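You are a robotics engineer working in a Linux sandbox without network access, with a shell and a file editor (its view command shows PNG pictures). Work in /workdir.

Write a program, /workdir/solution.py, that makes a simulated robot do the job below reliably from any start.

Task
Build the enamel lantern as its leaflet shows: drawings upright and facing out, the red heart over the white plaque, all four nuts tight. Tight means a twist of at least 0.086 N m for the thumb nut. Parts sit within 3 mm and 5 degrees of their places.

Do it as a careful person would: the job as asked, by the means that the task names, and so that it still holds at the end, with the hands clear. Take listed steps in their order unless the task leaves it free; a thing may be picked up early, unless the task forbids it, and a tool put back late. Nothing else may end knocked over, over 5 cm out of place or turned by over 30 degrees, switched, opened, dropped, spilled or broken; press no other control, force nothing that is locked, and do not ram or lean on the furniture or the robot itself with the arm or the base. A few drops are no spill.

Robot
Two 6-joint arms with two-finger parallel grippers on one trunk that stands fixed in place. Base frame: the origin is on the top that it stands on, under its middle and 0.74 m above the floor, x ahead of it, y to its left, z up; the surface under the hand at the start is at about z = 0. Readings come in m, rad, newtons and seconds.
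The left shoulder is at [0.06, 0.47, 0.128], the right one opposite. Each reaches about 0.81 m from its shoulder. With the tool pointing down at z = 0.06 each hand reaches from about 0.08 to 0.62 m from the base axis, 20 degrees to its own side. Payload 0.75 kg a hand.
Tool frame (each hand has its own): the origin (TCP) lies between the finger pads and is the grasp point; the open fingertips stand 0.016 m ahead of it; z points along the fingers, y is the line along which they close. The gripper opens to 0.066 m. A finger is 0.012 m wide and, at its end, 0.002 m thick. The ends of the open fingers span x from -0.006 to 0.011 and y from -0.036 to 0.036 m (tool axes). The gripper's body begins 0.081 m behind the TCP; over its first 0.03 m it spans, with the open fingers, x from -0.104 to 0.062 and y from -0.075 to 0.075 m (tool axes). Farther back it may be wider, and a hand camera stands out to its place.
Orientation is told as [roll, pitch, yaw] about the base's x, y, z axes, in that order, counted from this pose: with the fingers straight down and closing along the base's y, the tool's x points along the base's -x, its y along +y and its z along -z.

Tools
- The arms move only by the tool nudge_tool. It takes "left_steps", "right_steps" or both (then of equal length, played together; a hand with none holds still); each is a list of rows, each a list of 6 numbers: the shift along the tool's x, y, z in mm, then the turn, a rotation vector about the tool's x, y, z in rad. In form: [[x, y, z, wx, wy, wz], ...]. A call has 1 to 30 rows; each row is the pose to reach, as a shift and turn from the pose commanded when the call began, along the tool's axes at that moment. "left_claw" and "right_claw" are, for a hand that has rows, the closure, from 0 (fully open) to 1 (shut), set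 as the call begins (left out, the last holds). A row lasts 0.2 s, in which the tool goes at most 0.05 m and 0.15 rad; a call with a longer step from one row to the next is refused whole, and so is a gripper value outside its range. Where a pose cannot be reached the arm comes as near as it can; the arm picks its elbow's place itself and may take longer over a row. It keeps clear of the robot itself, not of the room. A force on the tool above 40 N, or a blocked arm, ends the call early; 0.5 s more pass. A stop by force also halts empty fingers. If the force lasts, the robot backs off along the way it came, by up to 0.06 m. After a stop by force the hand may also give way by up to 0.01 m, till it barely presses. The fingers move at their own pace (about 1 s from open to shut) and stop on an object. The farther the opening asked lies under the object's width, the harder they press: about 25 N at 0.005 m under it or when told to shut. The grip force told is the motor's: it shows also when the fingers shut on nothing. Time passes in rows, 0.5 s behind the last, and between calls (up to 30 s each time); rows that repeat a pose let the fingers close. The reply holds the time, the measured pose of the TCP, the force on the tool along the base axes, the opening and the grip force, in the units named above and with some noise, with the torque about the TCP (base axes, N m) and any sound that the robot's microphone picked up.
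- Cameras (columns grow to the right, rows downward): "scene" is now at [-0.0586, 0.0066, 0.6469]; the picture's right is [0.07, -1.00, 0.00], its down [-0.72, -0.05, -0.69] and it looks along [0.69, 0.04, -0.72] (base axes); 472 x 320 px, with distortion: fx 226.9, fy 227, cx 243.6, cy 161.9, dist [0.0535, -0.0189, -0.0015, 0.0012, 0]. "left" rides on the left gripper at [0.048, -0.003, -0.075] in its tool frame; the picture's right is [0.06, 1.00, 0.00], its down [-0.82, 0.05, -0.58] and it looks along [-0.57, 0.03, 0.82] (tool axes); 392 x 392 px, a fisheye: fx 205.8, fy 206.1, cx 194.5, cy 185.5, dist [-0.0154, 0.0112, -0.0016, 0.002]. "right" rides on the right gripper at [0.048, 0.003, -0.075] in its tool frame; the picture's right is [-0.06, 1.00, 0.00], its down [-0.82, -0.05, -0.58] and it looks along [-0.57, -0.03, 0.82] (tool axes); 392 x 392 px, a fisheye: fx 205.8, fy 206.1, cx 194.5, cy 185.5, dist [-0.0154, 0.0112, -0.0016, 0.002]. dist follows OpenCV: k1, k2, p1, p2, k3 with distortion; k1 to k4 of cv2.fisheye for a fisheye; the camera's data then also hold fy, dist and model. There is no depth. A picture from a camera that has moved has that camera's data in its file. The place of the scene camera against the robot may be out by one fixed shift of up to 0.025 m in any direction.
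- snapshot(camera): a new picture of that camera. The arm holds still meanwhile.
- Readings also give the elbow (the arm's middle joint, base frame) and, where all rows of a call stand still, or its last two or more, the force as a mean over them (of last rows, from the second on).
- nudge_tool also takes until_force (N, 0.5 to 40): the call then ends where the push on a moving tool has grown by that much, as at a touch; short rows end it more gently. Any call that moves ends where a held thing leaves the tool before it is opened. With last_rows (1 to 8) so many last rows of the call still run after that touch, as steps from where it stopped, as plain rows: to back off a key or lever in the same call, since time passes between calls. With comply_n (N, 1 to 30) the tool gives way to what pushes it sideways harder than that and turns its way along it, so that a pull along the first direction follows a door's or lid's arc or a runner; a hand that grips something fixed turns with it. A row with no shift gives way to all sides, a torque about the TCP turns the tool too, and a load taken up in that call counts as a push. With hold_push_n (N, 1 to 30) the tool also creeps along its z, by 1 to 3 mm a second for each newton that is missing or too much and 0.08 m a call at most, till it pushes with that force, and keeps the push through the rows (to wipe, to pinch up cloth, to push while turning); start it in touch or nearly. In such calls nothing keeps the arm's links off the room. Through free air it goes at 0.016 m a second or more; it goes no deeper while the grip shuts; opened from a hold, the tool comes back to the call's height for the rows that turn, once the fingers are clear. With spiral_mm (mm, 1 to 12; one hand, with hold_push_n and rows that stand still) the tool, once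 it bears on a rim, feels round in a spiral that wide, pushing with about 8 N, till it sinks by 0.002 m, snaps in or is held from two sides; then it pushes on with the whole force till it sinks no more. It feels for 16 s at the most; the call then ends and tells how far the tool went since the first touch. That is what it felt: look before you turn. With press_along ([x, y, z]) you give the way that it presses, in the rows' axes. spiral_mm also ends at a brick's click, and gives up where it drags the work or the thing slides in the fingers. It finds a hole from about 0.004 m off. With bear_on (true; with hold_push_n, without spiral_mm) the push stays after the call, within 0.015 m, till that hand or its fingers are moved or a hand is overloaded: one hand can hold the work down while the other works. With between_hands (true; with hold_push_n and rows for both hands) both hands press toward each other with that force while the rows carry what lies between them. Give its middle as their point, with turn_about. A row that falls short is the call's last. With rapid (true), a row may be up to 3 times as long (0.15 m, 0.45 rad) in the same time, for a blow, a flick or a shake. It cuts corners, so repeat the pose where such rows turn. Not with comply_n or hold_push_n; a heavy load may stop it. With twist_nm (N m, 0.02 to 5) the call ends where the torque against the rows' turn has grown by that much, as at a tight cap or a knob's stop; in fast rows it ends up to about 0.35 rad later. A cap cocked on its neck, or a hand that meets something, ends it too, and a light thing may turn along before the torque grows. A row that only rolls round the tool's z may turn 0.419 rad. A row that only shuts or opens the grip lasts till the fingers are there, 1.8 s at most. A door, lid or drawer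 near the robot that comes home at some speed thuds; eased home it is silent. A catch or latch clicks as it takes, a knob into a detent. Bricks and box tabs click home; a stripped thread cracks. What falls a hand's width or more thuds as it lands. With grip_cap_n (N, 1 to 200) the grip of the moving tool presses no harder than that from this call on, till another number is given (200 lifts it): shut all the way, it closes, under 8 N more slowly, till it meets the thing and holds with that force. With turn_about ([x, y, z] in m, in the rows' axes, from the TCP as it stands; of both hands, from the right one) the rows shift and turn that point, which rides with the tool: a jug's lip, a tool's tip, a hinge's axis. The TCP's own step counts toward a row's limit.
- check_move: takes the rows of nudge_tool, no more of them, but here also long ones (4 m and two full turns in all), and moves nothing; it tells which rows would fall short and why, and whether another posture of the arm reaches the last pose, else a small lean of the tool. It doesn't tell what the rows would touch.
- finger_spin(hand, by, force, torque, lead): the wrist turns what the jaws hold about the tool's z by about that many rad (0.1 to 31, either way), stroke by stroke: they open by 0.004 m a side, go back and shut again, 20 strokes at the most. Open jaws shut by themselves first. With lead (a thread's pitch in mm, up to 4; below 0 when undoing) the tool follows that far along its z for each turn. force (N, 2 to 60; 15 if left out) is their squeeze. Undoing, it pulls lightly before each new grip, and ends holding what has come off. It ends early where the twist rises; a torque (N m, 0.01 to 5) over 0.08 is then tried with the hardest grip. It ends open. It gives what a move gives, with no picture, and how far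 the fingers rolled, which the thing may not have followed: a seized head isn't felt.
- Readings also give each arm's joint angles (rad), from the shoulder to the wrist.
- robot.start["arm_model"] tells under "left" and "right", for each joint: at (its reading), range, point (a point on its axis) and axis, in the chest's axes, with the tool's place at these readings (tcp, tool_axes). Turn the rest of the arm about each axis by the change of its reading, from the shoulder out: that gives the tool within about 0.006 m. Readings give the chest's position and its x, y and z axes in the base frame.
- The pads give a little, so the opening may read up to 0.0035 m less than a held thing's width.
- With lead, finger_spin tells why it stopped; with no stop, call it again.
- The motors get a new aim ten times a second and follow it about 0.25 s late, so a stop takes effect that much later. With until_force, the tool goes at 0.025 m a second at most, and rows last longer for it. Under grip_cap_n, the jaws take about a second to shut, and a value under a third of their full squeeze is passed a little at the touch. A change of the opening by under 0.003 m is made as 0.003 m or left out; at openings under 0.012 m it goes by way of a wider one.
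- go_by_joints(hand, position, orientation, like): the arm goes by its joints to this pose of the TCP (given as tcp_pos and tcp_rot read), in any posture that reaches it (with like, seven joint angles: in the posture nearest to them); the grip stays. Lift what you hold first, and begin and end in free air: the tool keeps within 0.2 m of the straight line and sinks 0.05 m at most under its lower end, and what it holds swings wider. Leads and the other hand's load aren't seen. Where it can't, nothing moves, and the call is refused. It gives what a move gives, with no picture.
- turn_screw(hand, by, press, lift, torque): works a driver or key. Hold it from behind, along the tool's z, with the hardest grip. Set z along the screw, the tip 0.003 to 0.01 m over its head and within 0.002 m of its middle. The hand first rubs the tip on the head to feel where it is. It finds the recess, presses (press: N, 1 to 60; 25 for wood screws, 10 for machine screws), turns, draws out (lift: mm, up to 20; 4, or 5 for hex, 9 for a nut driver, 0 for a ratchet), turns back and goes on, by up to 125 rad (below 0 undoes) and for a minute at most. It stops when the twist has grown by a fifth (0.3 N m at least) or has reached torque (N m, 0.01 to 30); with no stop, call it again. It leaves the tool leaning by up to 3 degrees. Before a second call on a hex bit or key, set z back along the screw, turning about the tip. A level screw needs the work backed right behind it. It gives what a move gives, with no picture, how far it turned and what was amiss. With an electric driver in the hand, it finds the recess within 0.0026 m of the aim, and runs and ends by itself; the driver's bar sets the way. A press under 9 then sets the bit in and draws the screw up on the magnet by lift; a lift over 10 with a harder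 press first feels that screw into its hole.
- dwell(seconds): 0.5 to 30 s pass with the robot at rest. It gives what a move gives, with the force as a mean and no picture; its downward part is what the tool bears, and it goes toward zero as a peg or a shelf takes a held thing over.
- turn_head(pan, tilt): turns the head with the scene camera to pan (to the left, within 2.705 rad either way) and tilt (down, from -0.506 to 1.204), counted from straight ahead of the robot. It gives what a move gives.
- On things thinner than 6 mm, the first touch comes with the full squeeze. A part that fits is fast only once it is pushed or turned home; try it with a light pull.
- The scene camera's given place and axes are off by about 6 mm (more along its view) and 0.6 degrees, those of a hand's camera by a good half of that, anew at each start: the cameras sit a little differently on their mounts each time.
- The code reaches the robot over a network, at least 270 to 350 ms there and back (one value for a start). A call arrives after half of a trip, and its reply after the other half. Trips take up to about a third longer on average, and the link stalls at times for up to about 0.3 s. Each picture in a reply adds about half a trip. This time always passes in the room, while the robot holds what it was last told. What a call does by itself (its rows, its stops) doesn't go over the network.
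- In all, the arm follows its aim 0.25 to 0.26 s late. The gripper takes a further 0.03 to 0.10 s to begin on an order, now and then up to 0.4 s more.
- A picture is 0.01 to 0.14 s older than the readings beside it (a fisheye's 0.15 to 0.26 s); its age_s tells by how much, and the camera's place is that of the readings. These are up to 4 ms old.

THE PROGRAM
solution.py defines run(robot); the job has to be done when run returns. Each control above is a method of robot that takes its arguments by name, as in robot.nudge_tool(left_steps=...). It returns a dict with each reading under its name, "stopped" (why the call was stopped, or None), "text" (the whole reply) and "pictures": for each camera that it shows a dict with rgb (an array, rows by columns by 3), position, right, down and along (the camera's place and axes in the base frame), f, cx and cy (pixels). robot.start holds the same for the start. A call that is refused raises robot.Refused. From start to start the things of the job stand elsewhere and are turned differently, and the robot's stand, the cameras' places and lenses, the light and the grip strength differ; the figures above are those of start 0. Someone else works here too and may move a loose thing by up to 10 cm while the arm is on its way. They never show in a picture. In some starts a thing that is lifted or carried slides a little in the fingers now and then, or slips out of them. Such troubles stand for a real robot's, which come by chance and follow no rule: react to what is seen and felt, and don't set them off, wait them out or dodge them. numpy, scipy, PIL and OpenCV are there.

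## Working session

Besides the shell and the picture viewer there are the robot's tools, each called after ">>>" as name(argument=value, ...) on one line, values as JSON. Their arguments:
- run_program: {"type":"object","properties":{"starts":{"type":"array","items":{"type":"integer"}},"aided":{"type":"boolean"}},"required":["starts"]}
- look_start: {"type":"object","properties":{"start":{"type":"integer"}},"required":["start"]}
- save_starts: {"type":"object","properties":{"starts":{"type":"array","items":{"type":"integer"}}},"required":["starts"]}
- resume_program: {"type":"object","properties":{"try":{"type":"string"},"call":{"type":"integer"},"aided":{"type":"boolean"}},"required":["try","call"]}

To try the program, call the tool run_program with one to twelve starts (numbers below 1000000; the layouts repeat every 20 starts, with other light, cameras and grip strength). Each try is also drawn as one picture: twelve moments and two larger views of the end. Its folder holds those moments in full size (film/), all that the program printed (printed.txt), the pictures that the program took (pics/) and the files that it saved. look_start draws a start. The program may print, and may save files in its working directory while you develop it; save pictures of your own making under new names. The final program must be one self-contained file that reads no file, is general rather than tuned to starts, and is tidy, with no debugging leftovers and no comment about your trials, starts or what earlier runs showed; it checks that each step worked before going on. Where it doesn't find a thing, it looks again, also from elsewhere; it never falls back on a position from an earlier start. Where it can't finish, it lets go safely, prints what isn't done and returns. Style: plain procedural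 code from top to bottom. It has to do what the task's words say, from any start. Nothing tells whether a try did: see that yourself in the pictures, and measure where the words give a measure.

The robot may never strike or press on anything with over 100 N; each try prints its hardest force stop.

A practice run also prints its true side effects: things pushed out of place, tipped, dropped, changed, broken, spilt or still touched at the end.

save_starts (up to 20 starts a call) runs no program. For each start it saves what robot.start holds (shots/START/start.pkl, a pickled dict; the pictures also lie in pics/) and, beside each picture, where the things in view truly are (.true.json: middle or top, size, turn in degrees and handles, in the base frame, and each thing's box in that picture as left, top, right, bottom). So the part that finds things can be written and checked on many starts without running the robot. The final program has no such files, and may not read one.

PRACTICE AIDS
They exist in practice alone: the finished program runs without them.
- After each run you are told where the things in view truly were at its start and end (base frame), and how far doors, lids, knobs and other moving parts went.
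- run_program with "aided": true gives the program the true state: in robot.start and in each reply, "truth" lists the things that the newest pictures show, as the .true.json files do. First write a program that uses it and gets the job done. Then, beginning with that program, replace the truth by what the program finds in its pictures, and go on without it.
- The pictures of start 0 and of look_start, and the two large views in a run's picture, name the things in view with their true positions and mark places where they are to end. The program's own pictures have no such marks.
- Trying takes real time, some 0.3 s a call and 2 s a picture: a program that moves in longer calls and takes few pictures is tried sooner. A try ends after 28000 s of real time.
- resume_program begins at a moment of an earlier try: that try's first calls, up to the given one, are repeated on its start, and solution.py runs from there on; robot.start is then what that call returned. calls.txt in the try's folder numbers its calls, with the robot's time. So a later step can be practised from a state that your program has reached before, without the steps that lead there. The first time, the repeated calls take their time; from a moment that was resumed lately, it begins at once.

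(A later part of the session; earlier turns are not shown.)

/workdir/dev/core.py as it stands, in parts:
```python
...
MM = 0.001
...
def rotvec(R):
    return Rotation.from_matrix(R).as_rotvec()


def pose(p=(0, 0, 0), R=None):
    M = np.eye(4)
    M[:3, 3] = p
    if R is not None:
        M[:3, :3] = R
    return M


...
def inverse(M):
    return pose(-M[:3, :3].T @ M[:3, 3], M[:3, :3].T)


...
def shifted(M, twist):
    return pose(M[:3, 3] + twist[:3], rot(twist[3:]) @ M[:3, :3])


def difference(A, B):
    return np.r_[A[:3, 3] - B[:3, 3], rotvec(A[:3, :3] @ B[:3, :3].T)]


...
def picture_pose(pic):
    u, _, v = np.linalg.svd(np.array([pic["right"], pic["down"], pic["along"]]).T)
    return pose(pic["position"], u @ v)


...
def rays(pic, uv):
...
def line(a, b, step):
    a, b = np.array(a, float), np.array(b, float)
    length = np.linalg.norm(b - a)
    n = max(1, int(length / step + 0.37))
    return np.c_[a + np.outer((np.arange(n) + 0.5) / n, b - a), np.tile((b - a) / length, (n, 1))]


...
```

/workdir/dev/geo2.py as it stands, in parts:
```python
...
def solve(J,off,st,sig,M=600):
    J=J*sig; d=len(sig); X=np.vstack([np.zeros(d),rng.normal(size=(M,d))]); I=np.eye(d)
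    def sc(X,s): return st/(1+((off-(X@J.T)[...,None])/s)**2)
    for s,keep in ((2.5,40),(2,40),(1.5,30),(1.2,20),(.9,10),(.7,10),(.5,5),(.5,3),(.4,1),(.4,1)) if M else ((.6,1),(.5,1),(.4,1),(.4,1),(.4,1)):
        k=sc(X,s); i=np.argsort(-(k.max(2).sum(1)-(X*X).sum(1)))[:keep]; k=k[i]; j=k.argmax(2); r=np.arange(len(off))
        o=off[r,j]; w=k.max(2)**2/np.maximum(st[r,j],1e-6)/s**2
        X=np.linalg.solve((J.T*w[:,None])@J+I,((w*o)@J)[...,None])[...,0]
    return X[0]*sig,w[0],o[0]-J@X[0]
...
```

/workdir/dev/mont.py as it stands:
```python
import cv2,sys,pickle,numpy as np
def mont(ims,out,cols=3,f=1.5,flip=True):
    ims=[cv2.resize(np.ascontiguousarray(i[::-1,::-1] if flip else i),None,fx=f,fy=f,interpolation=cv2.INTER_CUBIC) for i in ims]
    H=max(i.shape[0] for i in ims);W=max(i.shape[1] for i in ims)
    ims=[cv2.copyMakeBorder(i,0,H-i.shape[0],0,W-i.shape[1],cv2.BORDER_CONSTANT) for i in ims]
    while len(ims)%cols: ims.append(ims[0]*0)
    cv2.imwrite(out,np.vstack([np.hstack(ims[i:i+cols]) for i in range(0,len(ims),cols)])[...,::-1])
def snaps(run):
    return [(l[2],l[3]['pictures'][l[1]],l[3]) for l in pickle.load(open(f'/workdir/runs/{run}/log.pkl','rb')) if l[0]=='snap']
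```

```bash
cd /workdir; python3 -c "
import sys; sys.path.insert(0,'dev')
from mont import *
S=snaps('005_start1')
F=[s[1]['rgb'] for s in S if s[0]=='finger']
g=lambda i:(255*np.clip(i/200.,0,1)**0.55).astype(np.uint8)
ims=[]
for i in (5,8):
    im=cv2.resize(g(F[i])[120:380,160:392] ,None,fx=4,fy=4,interpolation=cv2.INTER_CUBIC)
    for u in range(160,392,20): cv2.line(im,((u-160)*4+2,0),((u-160)*4+2,12),(255,0,0),1); cv2.putText(im,str(u),((u-160)*4-10,26),0,.45,(255,0,0),1)
    for v in range(120,380,20): cv2.line(im,(0,(v-120)*4+2),(12,(v-120)*4+2),(255,0,0),1); cv2.putText(im,str(v),(14,(v-120)*4+6),0,.45,(255,0,0),1)
    ims.append(im)
mont(ims,'tmp/a.png',cols=2,f=1,flip=False)
"
```

```text
(no output)
```

View /workdir/tmp/a.png

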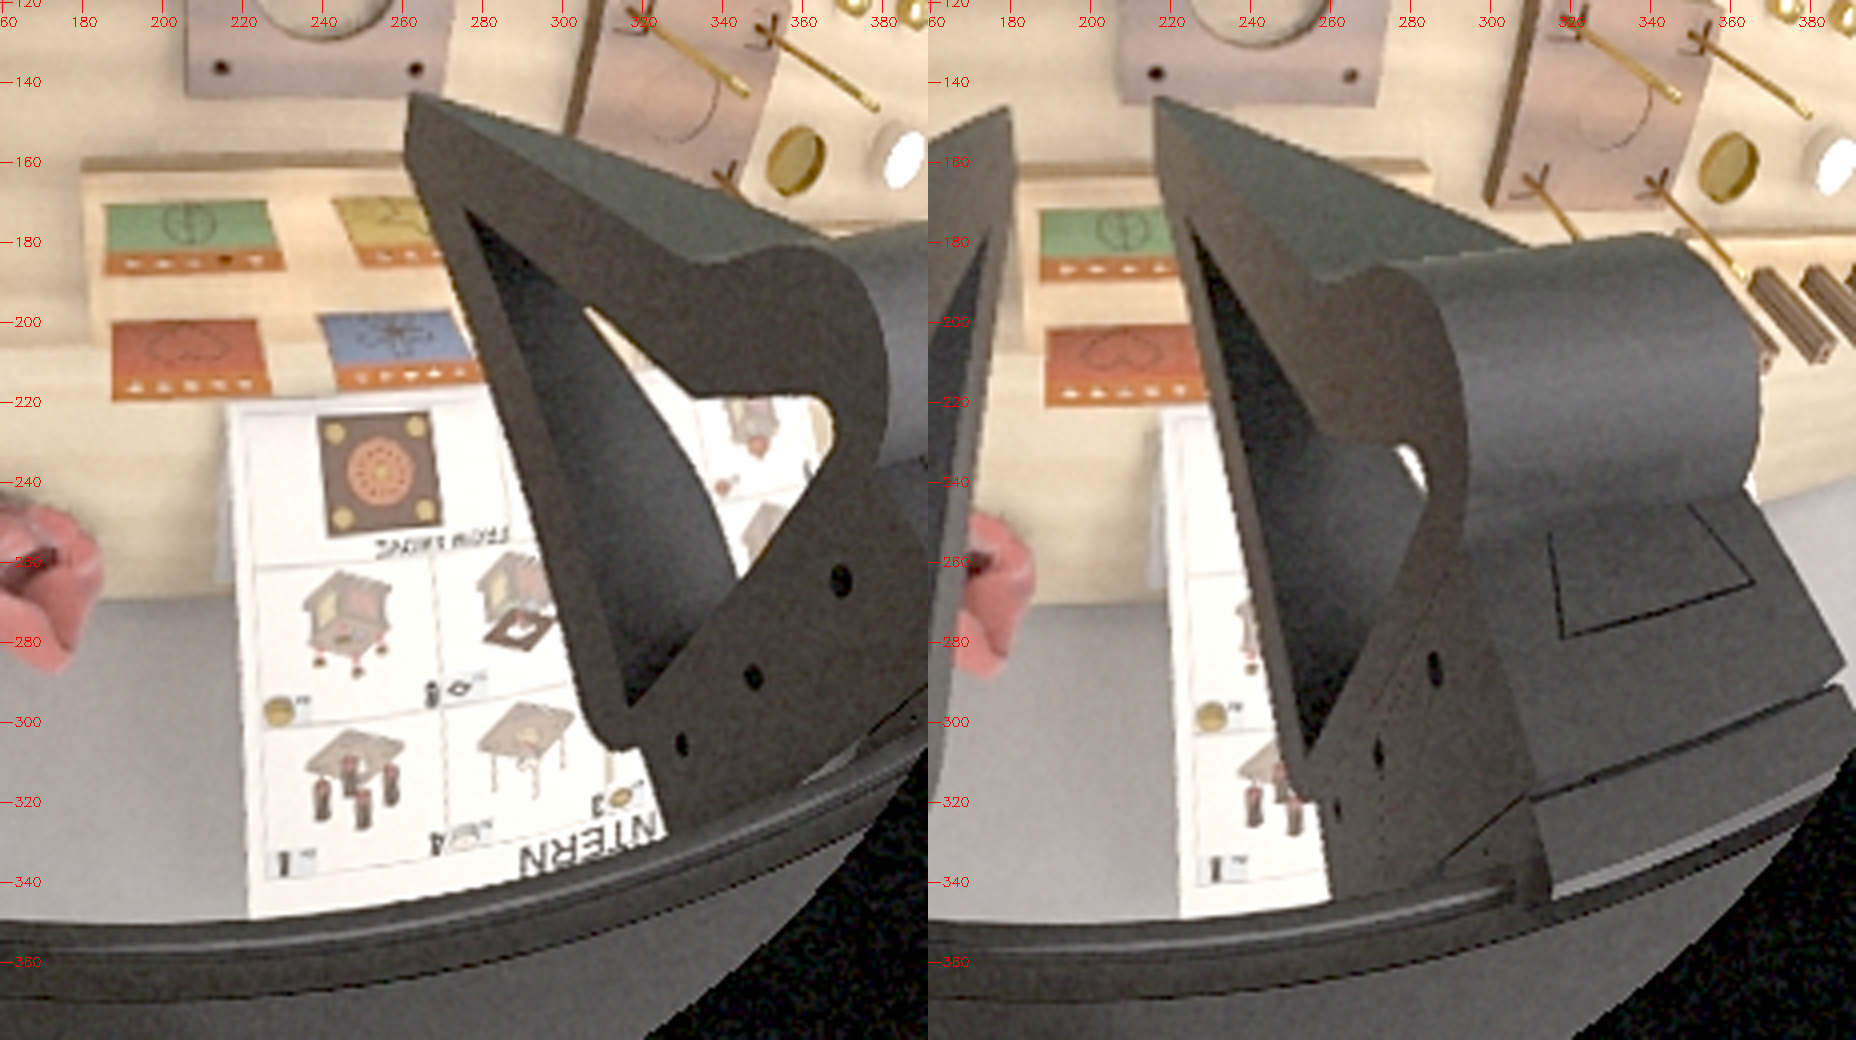

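```bash
cd /workdir; cat > dev/fing1.py <<'EOF'
import sys; sys.path.insert(0,'/workdir/dev')
from core import *; from mont import *; from kin import rpy
np.set_printoptions(precision=2,suppress=True,linewidth=200)
NOM={}
for h in('left','right'):
    Ms=[]
    for s in range(20):
        st=pickle.load(open(f'/workdir/shots/{s}/start.pkl','rb')); Ms.append(inverse(pose(st[h+'_tcp_pos'],rpy(*st[h+'_tcp_rot'])))@picture_pose(st['pictures'][h]))
    Ms=np.array(Ms); u,_,v=np.linalg.svd(Ms.mean(0)[:3,:3]); NOM[h]=pose(Ms.mean(0)[:3,3],u@v)
    if __name__=='__main__': print(h,NOM[h][:3]*1000,Ms.std(0)[:3]*1000,rotvec(NOM[h][:3,:3])*1000)
if __name__=='__main__':
    pic=st['pictures']['right']; C=shifted(NOM['right'],np.array([2.3,-2,-4.4,0,0,0])*MM)
    for n,a,b in [('B',(412,92),(1155,96)),('A',(405,155),(1157,162)),('C',(585,722),(1290,775)),('K',(705,263),(1322,282)),('bt',(800,245),(1380,265)),('bo',(890,400),(1470,450)),('root',(878,470),(1462,545)),('w1',(467,207),(1188,218)),('w2',(627,707),(1307,760)),('hole',(841,580),(1435,668)),('far',(668,835),(1333,900))]:
        A=0;B=0
        for (X,Y),y in((a,.03295),((b[0]-928,b[1]),.00905)):
            d=C[:3,:3]@rays(pic,[160+X/4-.4,120+Y/4-.4])[0]; o=C[:3,3]-[0,y,0]; Pm=np.eye(3)-np.outer(d,d); A=A+Pm; B=B+Pm@o
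        print(n,np.linalg.solve(A,B)*1000)
    for n,(X,Y),x in [('bump outer',(1760,400),.033),('bumpo2',(1660,235),.026),('e3',(1530,247),.02),('base outer',(1845,660),.024)]:
        d=C[:3,:3]@rays(pic,[160+(X-928)/4-.4,120+Y/4-.4])[0]; o=C[:3,3]-[0,.00905,0]; print(n,(o+d*(x-o[0])/d[0])*1000)
EOF
python3 dev/fing1.py
```

```text
left [[  59.96 -816.7  -573.93   48.23]
 [ 998.2    49.13   34.37   -2.86]
 [   0.13 -574.96  818.18  -75.84]] [[0.94 0.57 0.85 0.94]
 [0.06 0.96 1.1  1.01]
 [1.12 0.84 0.59 0.26]] [-489.97 -461.61 1459.4 ]
right [[ -59.96 -816.73 -573.89   47.71]
 [ 998.2   -49.11  -34.4     2.96]
 [  -0.08 -574.92  818.21  -74.21]] [[1.01 0.66 0.87 0.96]
 [0.06 0.99 1.16 0.81]
 [1.13 0.9  0.63 0.48]] [-468.95 -497.84 1574.63]
B [ 8.87  0.28 15.07]
A [-0.82  0.53 15.96]
C [-27.59   8.2  -52.58]
K [ 20.33   5.67 -39.57]
bt [ 27.01   5.9  -47.24]
bo [ 23.55   7.98 -57.05]
root [ 19.66   8.04 -59.14]
w1 [ 2.76  2.1  -3.56]
w2 [-17.78   7.77 -55.06]
hole [ 12.49   8.07 -61.81]
far [-18.61   8.33 -67.89]
bump outer [ 33.    14.49 -64.43]
bumpo2 [ 26.    26.37 -44.43]
e3 [ 20.    22.16 -36.56]
base outer [ 24.    21.56 -71.78]
```

```bash
cd /workdir; python3 -c "
import sys; sys.path.insert(0,'dev')
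from fing1 import *
for s in (1,):
  L=pickle.load(open(f'runs/005_start{s}/log.pkl','rb'))
  for l in L:
    if l[0]=='go': r=l[3]
    else:
        h=l[1]; Tt=pose(r[h+'_tcp_pos'],rpy(*r[h+'_tcp_rot'])); N=pose((.048,-.00288 if h=='left' else .00288,-.075),NOM[h][:3,:3])
        if h=='left': print(h,l[2],np.round(r[h+'_tcp_rot'],1),difference(picture_pose(l[3]['pictures'][h]),Tt@N)*1000)
for s in range(10):
    st=pickle.load(open(f'/workdir/shots/{s}/start.pkl','rb'))
    print([difference(picture_pose(st['pictures'][h]),pose(st[h+'_tcp_pos'],rpy(*st[h+'_tcp_rot']))@pose((.048,-.00288 if h=='left' else .00288,-.075),NOM[h][:3,:3]))*1000 for h in('left','right')])
"
```

```text
left base [ 0.  0. -0.] [-1.28  0.74  1.76 -1.56 -0.05  1.04]
left base [ 0.  0. -0.] [-1.49  0.6   1.19  0.28  1.69  2.33]
left base [ 0.  -0.   0.8] [-1.17  0.81  1.08  0.62  1.83  0.4 ]
left base [-0.  -0.   1.6] [-1.42  0.25  0.97 -1.13 -0.03  1.21]
left base [ 0.   0.  -0.8] [-1.21  0.61  1.1  -0.13  1.1   1.19]
left base [ 0.   0.  -1.6] [-1.25  0.38  1.14  0.36  1.74  2.37]
left base [-0.   0.  -2.6] [-1.71  0.52  1.21  0.36 -0.12  1.36]
left base [ 0. -0. -0.] [-1.22  0.47  1.06  0.82  1.81  1.11]
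left base [ 0.  -0.4 -0. ] [-1.37  0.48  0.88  2.    1.05  1.97]
left base [ 0.3 -0.1 -0. ] [-1.59  0.6   3.26 -3.17 -0.59  1.55]
left base [-0.4 -0.1 -0. ] [-1.11  0.33  1.18 -0.1   1.42  1.01]
left base [-0.1 -0.1 -0. ] [-1.12  0.49  0.93  0.21  1.65  2.38]
left small [-0.1 -0.1 -0. ] [-1.12  0.89  1.33  0.63  0.96  1.98]
left small [-0.1 -0.1 -0. ] [-1.55  0.57  0.59  1.12  0.13  0.94]
left small [-0.1 -0.1 -0. ] [-1.18  0.35  1.2   0.56  0.31  1.76]
left small [-0.1 -0.1 -0. ] [-1.28  0.42  0.98  1.04  0.24  2.33]
left small [-0.1 -0.1 -0. ] [-1.41  0.45  0.9   1.14  0.76  1.46]
left finger [-0.1 -0.1 -0. ] [-1.65  0.59  1.08  0.92  1.82  1.39]
left finger [-0.1 -0.1 -0. ] [-1.79  0.64  1.08  1.61  0.83  1.41]
left finger [-0.1 -0.1 -0. ] [-1.19  0.57  0.89  1.44  1.84  1.07]
left finger [-0.1 -0.1 -0. ] [-1.2   0.48  0.7   1.85  0.78  2.92]
left finger [-0.1 -0.1 -0. ] [-1.2   0.48  0.87  1.39  1.83  2.99]
[array([-1.35, -0.72,  1.08, -0.65, -0.74, -0.98]), array([ 0.91,  0.92, -0.66,  0.01, -0.67,  0.13])]
[array([-1.23,  0.6 ,  1.12,  1.09,  1.87,  1.1 ]), array([ 1.49,  0.06, -0.59,  1.23,  1.66,  2.41])]
[array([ 1.01, -0.24,  0.78,  0.32, -1.66, -0.12]), array([-1.17,  0.12, -0.79,  0.36, -2.05, -0.78])]
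[array([-1.24, -0.66,  1.09,  0.05, -0.22, -1.45]), array([ 0.75,  1.07, -0.31,  0.3 ,  0.14, -1.07])]
[array([ 0.18,  1.34,  0.62, -0.12,  0.41,  0.07]), array([ 0.28, -0.98, -0.5 , -1.14, -0.04,  0.43])]
[array([-0.98,  0.2 ,  0.62,  1.94, -0.03, -0.4 ]), array([ 0.95, -0.05, -0.6 ,  1.22,  0.61,  0.92])]
[array([-0.33, -1.54,  1.23, -1.91,  2.46,  1.15]), array([-0.56,  1.21, -0.79, -2.23,  1.06,  0.47])]
[array([ 1.35,  1.29,  1.19, -0.94, -0.9 , -0.63]), array([-0.36, -0.94, -0.59, -0.47,  0.05, -0.81])]
[array([ 1.1 ,  1.14,  0.99,  0.61, -0.09,  0.87]), array([-0.6 , -0.97, -0.86,  1.35, -1.61, -0.35])]
[array([-1.39, -0.63,  0.59, -0.61, -0.86, -2.  ]), array([ 1.06,  0.62, -0.99, -0.93, -1.77, -1.42])]
```

```bash
cd /workdir; ls; ls dev runs tmp; cat dev/core.py
```

```text
dev
pics
runs
shots
solution.py
start0
tmp
dev:
__pycache__
arm1.py
core.py
fing1.py
geo1.py
geo2.py
geo3.py
geo4.py
kin.py
lib0.py
mont.py
vis0.py

runs:
002_start1
003_start0
004_start0
005_start1
005_start4
005_start9

tmp:
a.png
b.png
c.png
d.png
geo1.pkl
geo2.pkl
geo3.pkl
geo4.pkl
s0_left.png
s0_right.png
s0_scene.png
s1_left.png
s1_right.png
s1_scene.png
import numpy as np
import cv2
from scipy.spatial.transform import Rotation

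RANDOM = np.random.default_rng(0)
MM = 0.001


def rot(w):
    return cv2.Rodrigues(np.asarray(w, float))[0]


def rotvec(R):
    return Rotation.from_matrix(R).as_rotvec()


def pose(p=(0, 0, 0), R=None):
    M = np.eye(4)
    M[:3, 3] = p
    if R is not None:
        M[:3, :3] = R
    return M


def upright(x, y, z, yaw=0.0):
    return pose((x, y, z), rot((0, 0, yaw)))


def inverse(M):
    return pose(-M[:3, :3].T @ M[:3, 3], M[:3, :3].T)


def carry(M, points):
    return np.asarray(points) @ M[:3, :3].T + M[:3, 3]


def shifted(M, twist):
    return pose(M[:3, 3] + twist[:3], rot(twist[3:]) @ M[:3, :3])


def difference(A, B):
    return np.r_[A[:3, 3] - B[:3, 3], rotvec(A[:3, :3] @ B[:3, :3].T)]


def unit(v):
    return v / (np.linalg.norm(v, axis=-1, keepdims=True) + 1e-12)


def picture_pose(pic):
    u, _, v = np.linalg.svd(np.array([pic["right"], pic["down"], pic["along"]]).T)
    return pose(pic["position"], u @ v)


def project(pic, P):
    x, y, z = P[..., 0], P[..., 1], P[..., 2]
    k = pic["dist"]
    if pic["model"] == "fisheye":
        r = np.hypot(x, y) + 1e-12
        t = np.arctan2(r, z)
        q = np.minimum(t, 1.5) ** 2
        s = t * (1 + q * (k[0] + q * (k[1] + q * (k[2] + q * k[3])))) / r
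        a, b = x * s, y * s
    else:
        x, y = x / np.maximum(z, 1e-3), y / np.maximum(z, 1e-3)
        q = np.minimum(x * x + y * y, 2.5)
        s = 1 + q * (k[0] + q * (k[1] + q * k[4]))
        a = x * s + 2 * k[2] * x * y + k[3] * (q + 2 * x * x)
        b = y * s + k[2] * (q + 2 * y * y) + 2 * k[3] * x * y
    return np.stack([pic["f"] * a + pic["cx"], pic["fy"] * b + pic["cy"]], -1)


def rays(pic, uv):
    a = (np.asarray(uv, float).reshape(-1, 2) - [pic["cx"], pic["cy"]]) / [pic["f"], pic["fy"]]
    k = pic["dist"]
    if pic["model"] != "fisheye":
        a = cv2.undistortPoints(a[:, None], np.eye(3), np.array(k))[:, 0]
        return unit(np.c_[a, np.ones(len(a))])
    d = np.linalg.norm(a, axis=1)
    t = d
    for _ in range(4):
        q = t * t
        t = d / (1 + q * (k[0] + q * (k[1] + q * (k[2] + q * k[3]))))
    return np.c_[unit(a) * np.sin(t)[:, None], np.cos(t)]


def line(a, b, step):
    a, b = np.array(a, float), np.array(b, float)
    length = np.linalg.norm(b - a)
    n = max(1, int(length / step + 0.37))
    return np.c_[a + np.outer((np.arange(n) + 0.5) / n, b - a), np.tile((b - a) / length, (n, 1))]


def ring(x, y, z, r, step):
    a = np.linspace(0, 2 * np.pi, max(8, int(2 * np.pi * r / step)), endpoint=False)
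    return np.c_[x + r * np.cos(a), y + r * np.sin(a), z + 0 * a, -np.sin(a), np.cos(a), 0 * a]


def block(x, y, half_x, half_y, z0, z1, colour, cuts=(), step=3.0):
    lo, hi = np.array([x - half_x, y - half_y, z0], float), np.array([x + half_x, y + half_y, z1], float)
    corners = [np.where([i & 1, i & 2, i & 4], hi, lo) for i in range(8)]
    edges = [line(corners[i], corners[i | b], step) for i in range(8) for b in (1, 2, 4) if not i & b]
    return dict(normals=np.r_[np.eye(3), -np.eye(3)], limits=np.r_[hi, -lo] * MM, round=None, colour=colour,
                cuts=cuts, edges=np.vstack(edges) * [MM, MM, MM, 1, 1, 1], corners=np.array(corners) * MM)


def drum(x, y, r, z0, z1, colour, cuts=(), step=3.0, bulge=0.0, waist=0.0):
    top = np.sqrt(max(r * r - bulge * (z1 - waist) ** 2, 0.0))
    foot = np.sqrt(max(r * r - bulge * (z0 - waist) ** 2, 0.0))
    rings = [ring(x, y, z, s, step) for z, s in ((z0, foot), (z1, top)) if s > 0.5]
    return dict(normals=np.array([[0, 0, 1.0], [0, 0, -1]]), limits=np.array([z1, -z0]) * MM, colour=colour, cuts=cuts,
                round=(np.array([x, y, waist]) * MM, r * MM, np.array([1, 1, bulge])), step=step,
                edges=np.vstack(rings) * [MM, MM, MM, 1, 1, 1], corners=block(x, y, foot, foot, z0, z1, colour, step=99)["corners"])


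def span(solid, o, D, grow=0.0):
    slope = D @ solid["normals"].T
    slope[np.abs(slope) < 1e-9] = 1e-9
    t = (solid["limits"] + grow - solid["normals"] @ o) / slope
    enter, leave = np.where(slope < 0, t, -9.0), np.where(slope > 0, t, 9.0)
    t0, t1 = enter.max(1), leave.min(1)
    n0, n1 = solid["normals"][enter.argmax(1)], solid["normals"][leave.argmin(1)]
    if solid["round"]:
        centre, r, w = solid["round"]
        q = o - centre
        a, b = (D * D) @ w + 1e-12, D @ (q * w)
        disc = b * b - a * (q * q @ w - r * r)
        root = np.sqrt(np.maximum(disc, 0))
        s0, s1 = np.where(disc > 0, (-b - root) / a, 9.0), np.where(disc > 0, (-b + root) / a, -9.0)
        n0 = np.where((s0 > t0)[:, None], unit((q + s0[:, None] * D) * w), n0)
        n1 = np.where((s1 < t1)[:, None], unit((q + s1[:, None] * D) * w), n1)
        t0, t1 = np.maximum(t0, s0), np.minimum(t1, s1)
    return t0, t1, n0, n1


def cast(parts, eye, D):
    """Depth, part number and expected colour along rays from the eye; the table is part -1."""
    depth = np.where(D[:, 2] < -0.01, -eye[2] / np.minimum(D[:, 2], -0.01), 5.0)
    owner = np.full(len(D), -1)
    colour = np.tile(TABLE, (len(D), 1))
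    for number, part in enumerate(parts):
        back = inverse(part["pose"])
        o, local = carry(back, eye), D @ back[:3, :3].T
        for solid in part["solids"]:
            middle = solid["corners"].mean(0) - o
            radius2 = ((solid["corners"] - o - middle) ** 2).sum(1).max()
            i = np.flatnonzero(middle @ middle - (local @ middle) ** 2 < radius2)
            if not len(i):
                continue
            t, end, normal, _ = span(solid, o, local[i])
            keep = (t < end) & (t > 0) & (t < depth[i])
            i, t, end, normal = i[keep], t[keep], end[keep], normal[keep]
            if not len(i):
                continue
            paint = np.tile(solid["colour"], (len(i), 1))
            for cut in solid["cuts"]:
                a, b, _, wall = span(cut, o, local[i], 2e-5)
                inside = (a <= t) & (t < b)
                t = np.where(inside, b, t)
                normal[inside], paint[inside] = -wall[inside], cut["colour"]
            keep = (t < end) & (t < depth[i])
            i = i[keep]
            up = np.clip(normal[keep] @ part["pose"][2, :3], 0, 1)
            depth[i], owner[i], colour[i] = t[keep], number, paint[keep] * (0.6 + 0.4 * up[:, None])
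    return depth, owner, colour


def outline(part, eye):
    """Points and directions of the part's edges as seen from the eye, in the part's frame."""
    o = carry(inverse(part["pose"]), eye)
    edges = []
    for solid in part["solids"]:
        edges += [solid["edges"]] + [cut["edges"] for cut in solid["cuts"]]
        if solid["round"]:
            centre, r, w = solid["round"]
            z1, z0 = solid["limits"] * [1, -1]
            if w[2] == 0:
                v = (o - centre)[:2]
                for side in (1, -1):
                    a = np.arctan2(v[1], v[0]) + side * np.arccos(min(r / np.linalg.norm(v), 1))
                    xy = centre[:2] + r * np.array([np.cos(a), np.sin(a)])
                    edges.append(line([*xy, z0], [*xy, z1], solid["step"] * MM))
            else:
                v = (o - centre) * np.sqrt(w)
                d = np.linalg.norm(v)
                limb = ring(0, 0, r * r / d, r * np.sqrt(max(1 - (r / d) ** 2, 1e-6)), solid["step"] * MM)
                R = rot(unit(np.cross([0, 0, 1], v)) * np.arccos(v[2] / d))
                limb = np.c_[limb[:, :3] @ R.T / np.sqrt(w) + centre, unit(limb[:, 3:] @ R.T / np.sqrt(w))]
                edges.append(limb[(limb[:, 2] > z0) & (limb[:, 2] < z1)])
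    return np.vstack(edges)


def expected_edges(pic, camera, parts, wanted, masked=None):
    """The visible edge points of the wanted parts, with the step in colour that each should show."""
    eye, R = camera[:3, 3], camera[:3, :3]
    lists = [outline(parts[k], eye) for k in wanted]
    number = np.concatenate([np.full(len(e), k) for k, e in zip(wanted, lists)])
    P = np.vstack([carry(parts[k]["pose"], e[:, :3]) for k, e in zip(wanted, lists)])
    along = np.vstack([e[:, 3:] @ parts[k]["pose"][:3, :3].T for k, e in zip(wanted, lists)])
    local = (P - eye) @ R
    uv = project(pic, local)
    slope = np.stack([(project(pic, local + 1e-6 * R[k]) - uv) / 1e-6 for k in range(3)], 2)
    tangent = np.einsum("nij,nj->ni", slope, along)
    stretch = np.linalg.norm(tangent, axis=1) * np.linalg.norm(local, axis=1) / pic["f"]
    normal = unit(tangent)[:, ::-1] * [-1, 1]
    size = np.array(pic["rgb"].shape[1::-1])
    ok = (uv > 4).all(1) & (uv < size - 5).all(1) & (stretch > 0.12) & (unit(local)[:, 2] > 0.53)
    if masked is not None:
        i = np.clip(uv.round().astype(int), 0, size - 1)
        ok &= ~masked[i[:, 1], i[:, 0]]
    i = np.flatnonzero(ok)
    n = len(i)
    sides = rays(pic, np.r_[uv[i] - 0.9 * normal[i], uv[i] + 0.9 * normal[i]]) @ R.T
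    depth, owner, colour = cast(parts, eye, sides)
    distance = np.tile(np.linalg.norm(local[i], axis=1), 2)
    own = (owner == np.tile(number[i], 2)) & (np.abs(depth - distance) < 0.03 * distance)
    hidden = depth < 0.97 * distance
    step = np.log(colour[n:] + 20) - np.log(colour[:n] + 20)
    ok = (own[:n] | own[n:]) & ~hidden[:n] & ~hidden[n:] & (np.linalg.norm(step, axis=1) > 0.2)
    i = i[ok]
    return dict(index=i, number=number[i], point=P[i], uv=uv[i], normal=normal[i], step=unit(step[ok]),
                slope=np.einsum("ni,nij->nj", normal[i], slope[i]), weight=np.minimum(stretch[i] * 1.5, 1))


def edge_peaks(image, edges, reach):
    """For each expected edge point the three best steps across it: offsets in pixels and strengths up to 1."""
    s = np.arange(-reach - 1, reach + 1.01, 0.5)
    normal = edges["normal"]
    grid = edges["uv"][:, None] + s[:, None] * normal[:, None]
    profile = 0
    for k in (-1, 0, 1):
        q = (grid + k * normal[:, None, ::-1] * [1, -1]).astype(np.float32)
        profile = profile + cv2.remap(image, q[..., 0], q[..., 1], cv2.INTER_CUBIC, borderMode=cv2.BORDER_REPLICATE) / 3
    rise = np.einsum("nkc,nc->nk", profile[:, 2:] - profile[:, :-2], edges["step"])
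    a, b, c = rise[:, :-2], rise[:, 1:-1], rise[:, 2:]
    offset = s[2:-2] + 0.25 * (a - c) / np.minimum(a - 2 * b + c, -1e-6)
    strength = np.where((b >= a) & (b > c) & (b > 0), b / (profile[:, 2:-2].mean(2) + 25), 0)
    best = np.argsort(-strength, 1)[:, :3]
    offset, strength = np.take_along_axis(offset, best, 1), np.take_along_axis(strength, best, 1)
    return np.where(strength > 0, offset, 99), strength ** 2 / (strength ** 2 + 0.06 ** 2) * edges["weight"][:, None]


def best_match(J, offset, strength, start, tries):
    """The unknowns (standard normal beforehand) that lay most edge points on a step; also weights and misses."""
    count, size = J.shape
    X = np.vstack([start, start + RANDOM.normal(size=(tries, size)) * RANDOM.uniform(0.3, 1.3, (tries, 1))])
    wide = ((3, 40), (2.5, 40), (2, 30), (1.5, 20), (1.5, 20), (1.1, 12), (0.8, 8)) if tries else ()
    rows = np.arange(count)
    offset, strength, J = offset.astype(np.float32), strength.astype(np.float32), J.astype(np.float32)
    for width, keep in wide + ((0.8, 5), (0.6, 3), (0.5, 1), (0.5, 1), (0.5, 1)):
        fit = strength / (1 + ((offset - (X.astype(np.float32) @ J.T)[..., None]) / width) ** 2)
        top = np.maximum(np.maximum(fit[..., 0], fit[..., 1]), fit[..., 2])
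        i = np.argsort((X * X).sum(1) - top.sum(1))[:keep]
        pick = fit[i].argmax(2)
        target = offset[rows, pick]
        weight = top[i] ** 2 / np.maximum(strength[rows, pick], 1e-6) / width ** 2 / 4
        X = np.linalg.solve((J.T * weight[:, None]).astype(float) @ J + np.eye(size), ((weight * target) @ J)[..., None])[..., 0]
    return X[0], weight[0], target[0] - J @ X[0], top[i[0]]


TABLE = np.array([185.0, 155, 115])
PINE = np.array([205.0, 160, 115])
BOARD = np.array([165.0, 130, 92])
WALNUT = np.array([105.0, 72, 58])
SHADE = np.array([45.0, 28, 20])
BRASS = np.array([165.0, 120, 15])
COPPER = np.array([185.0, 80, 35])
WAX = np.array([240.0, 238, 235])
BLACK = np.array([35.0, 35, 35])
```

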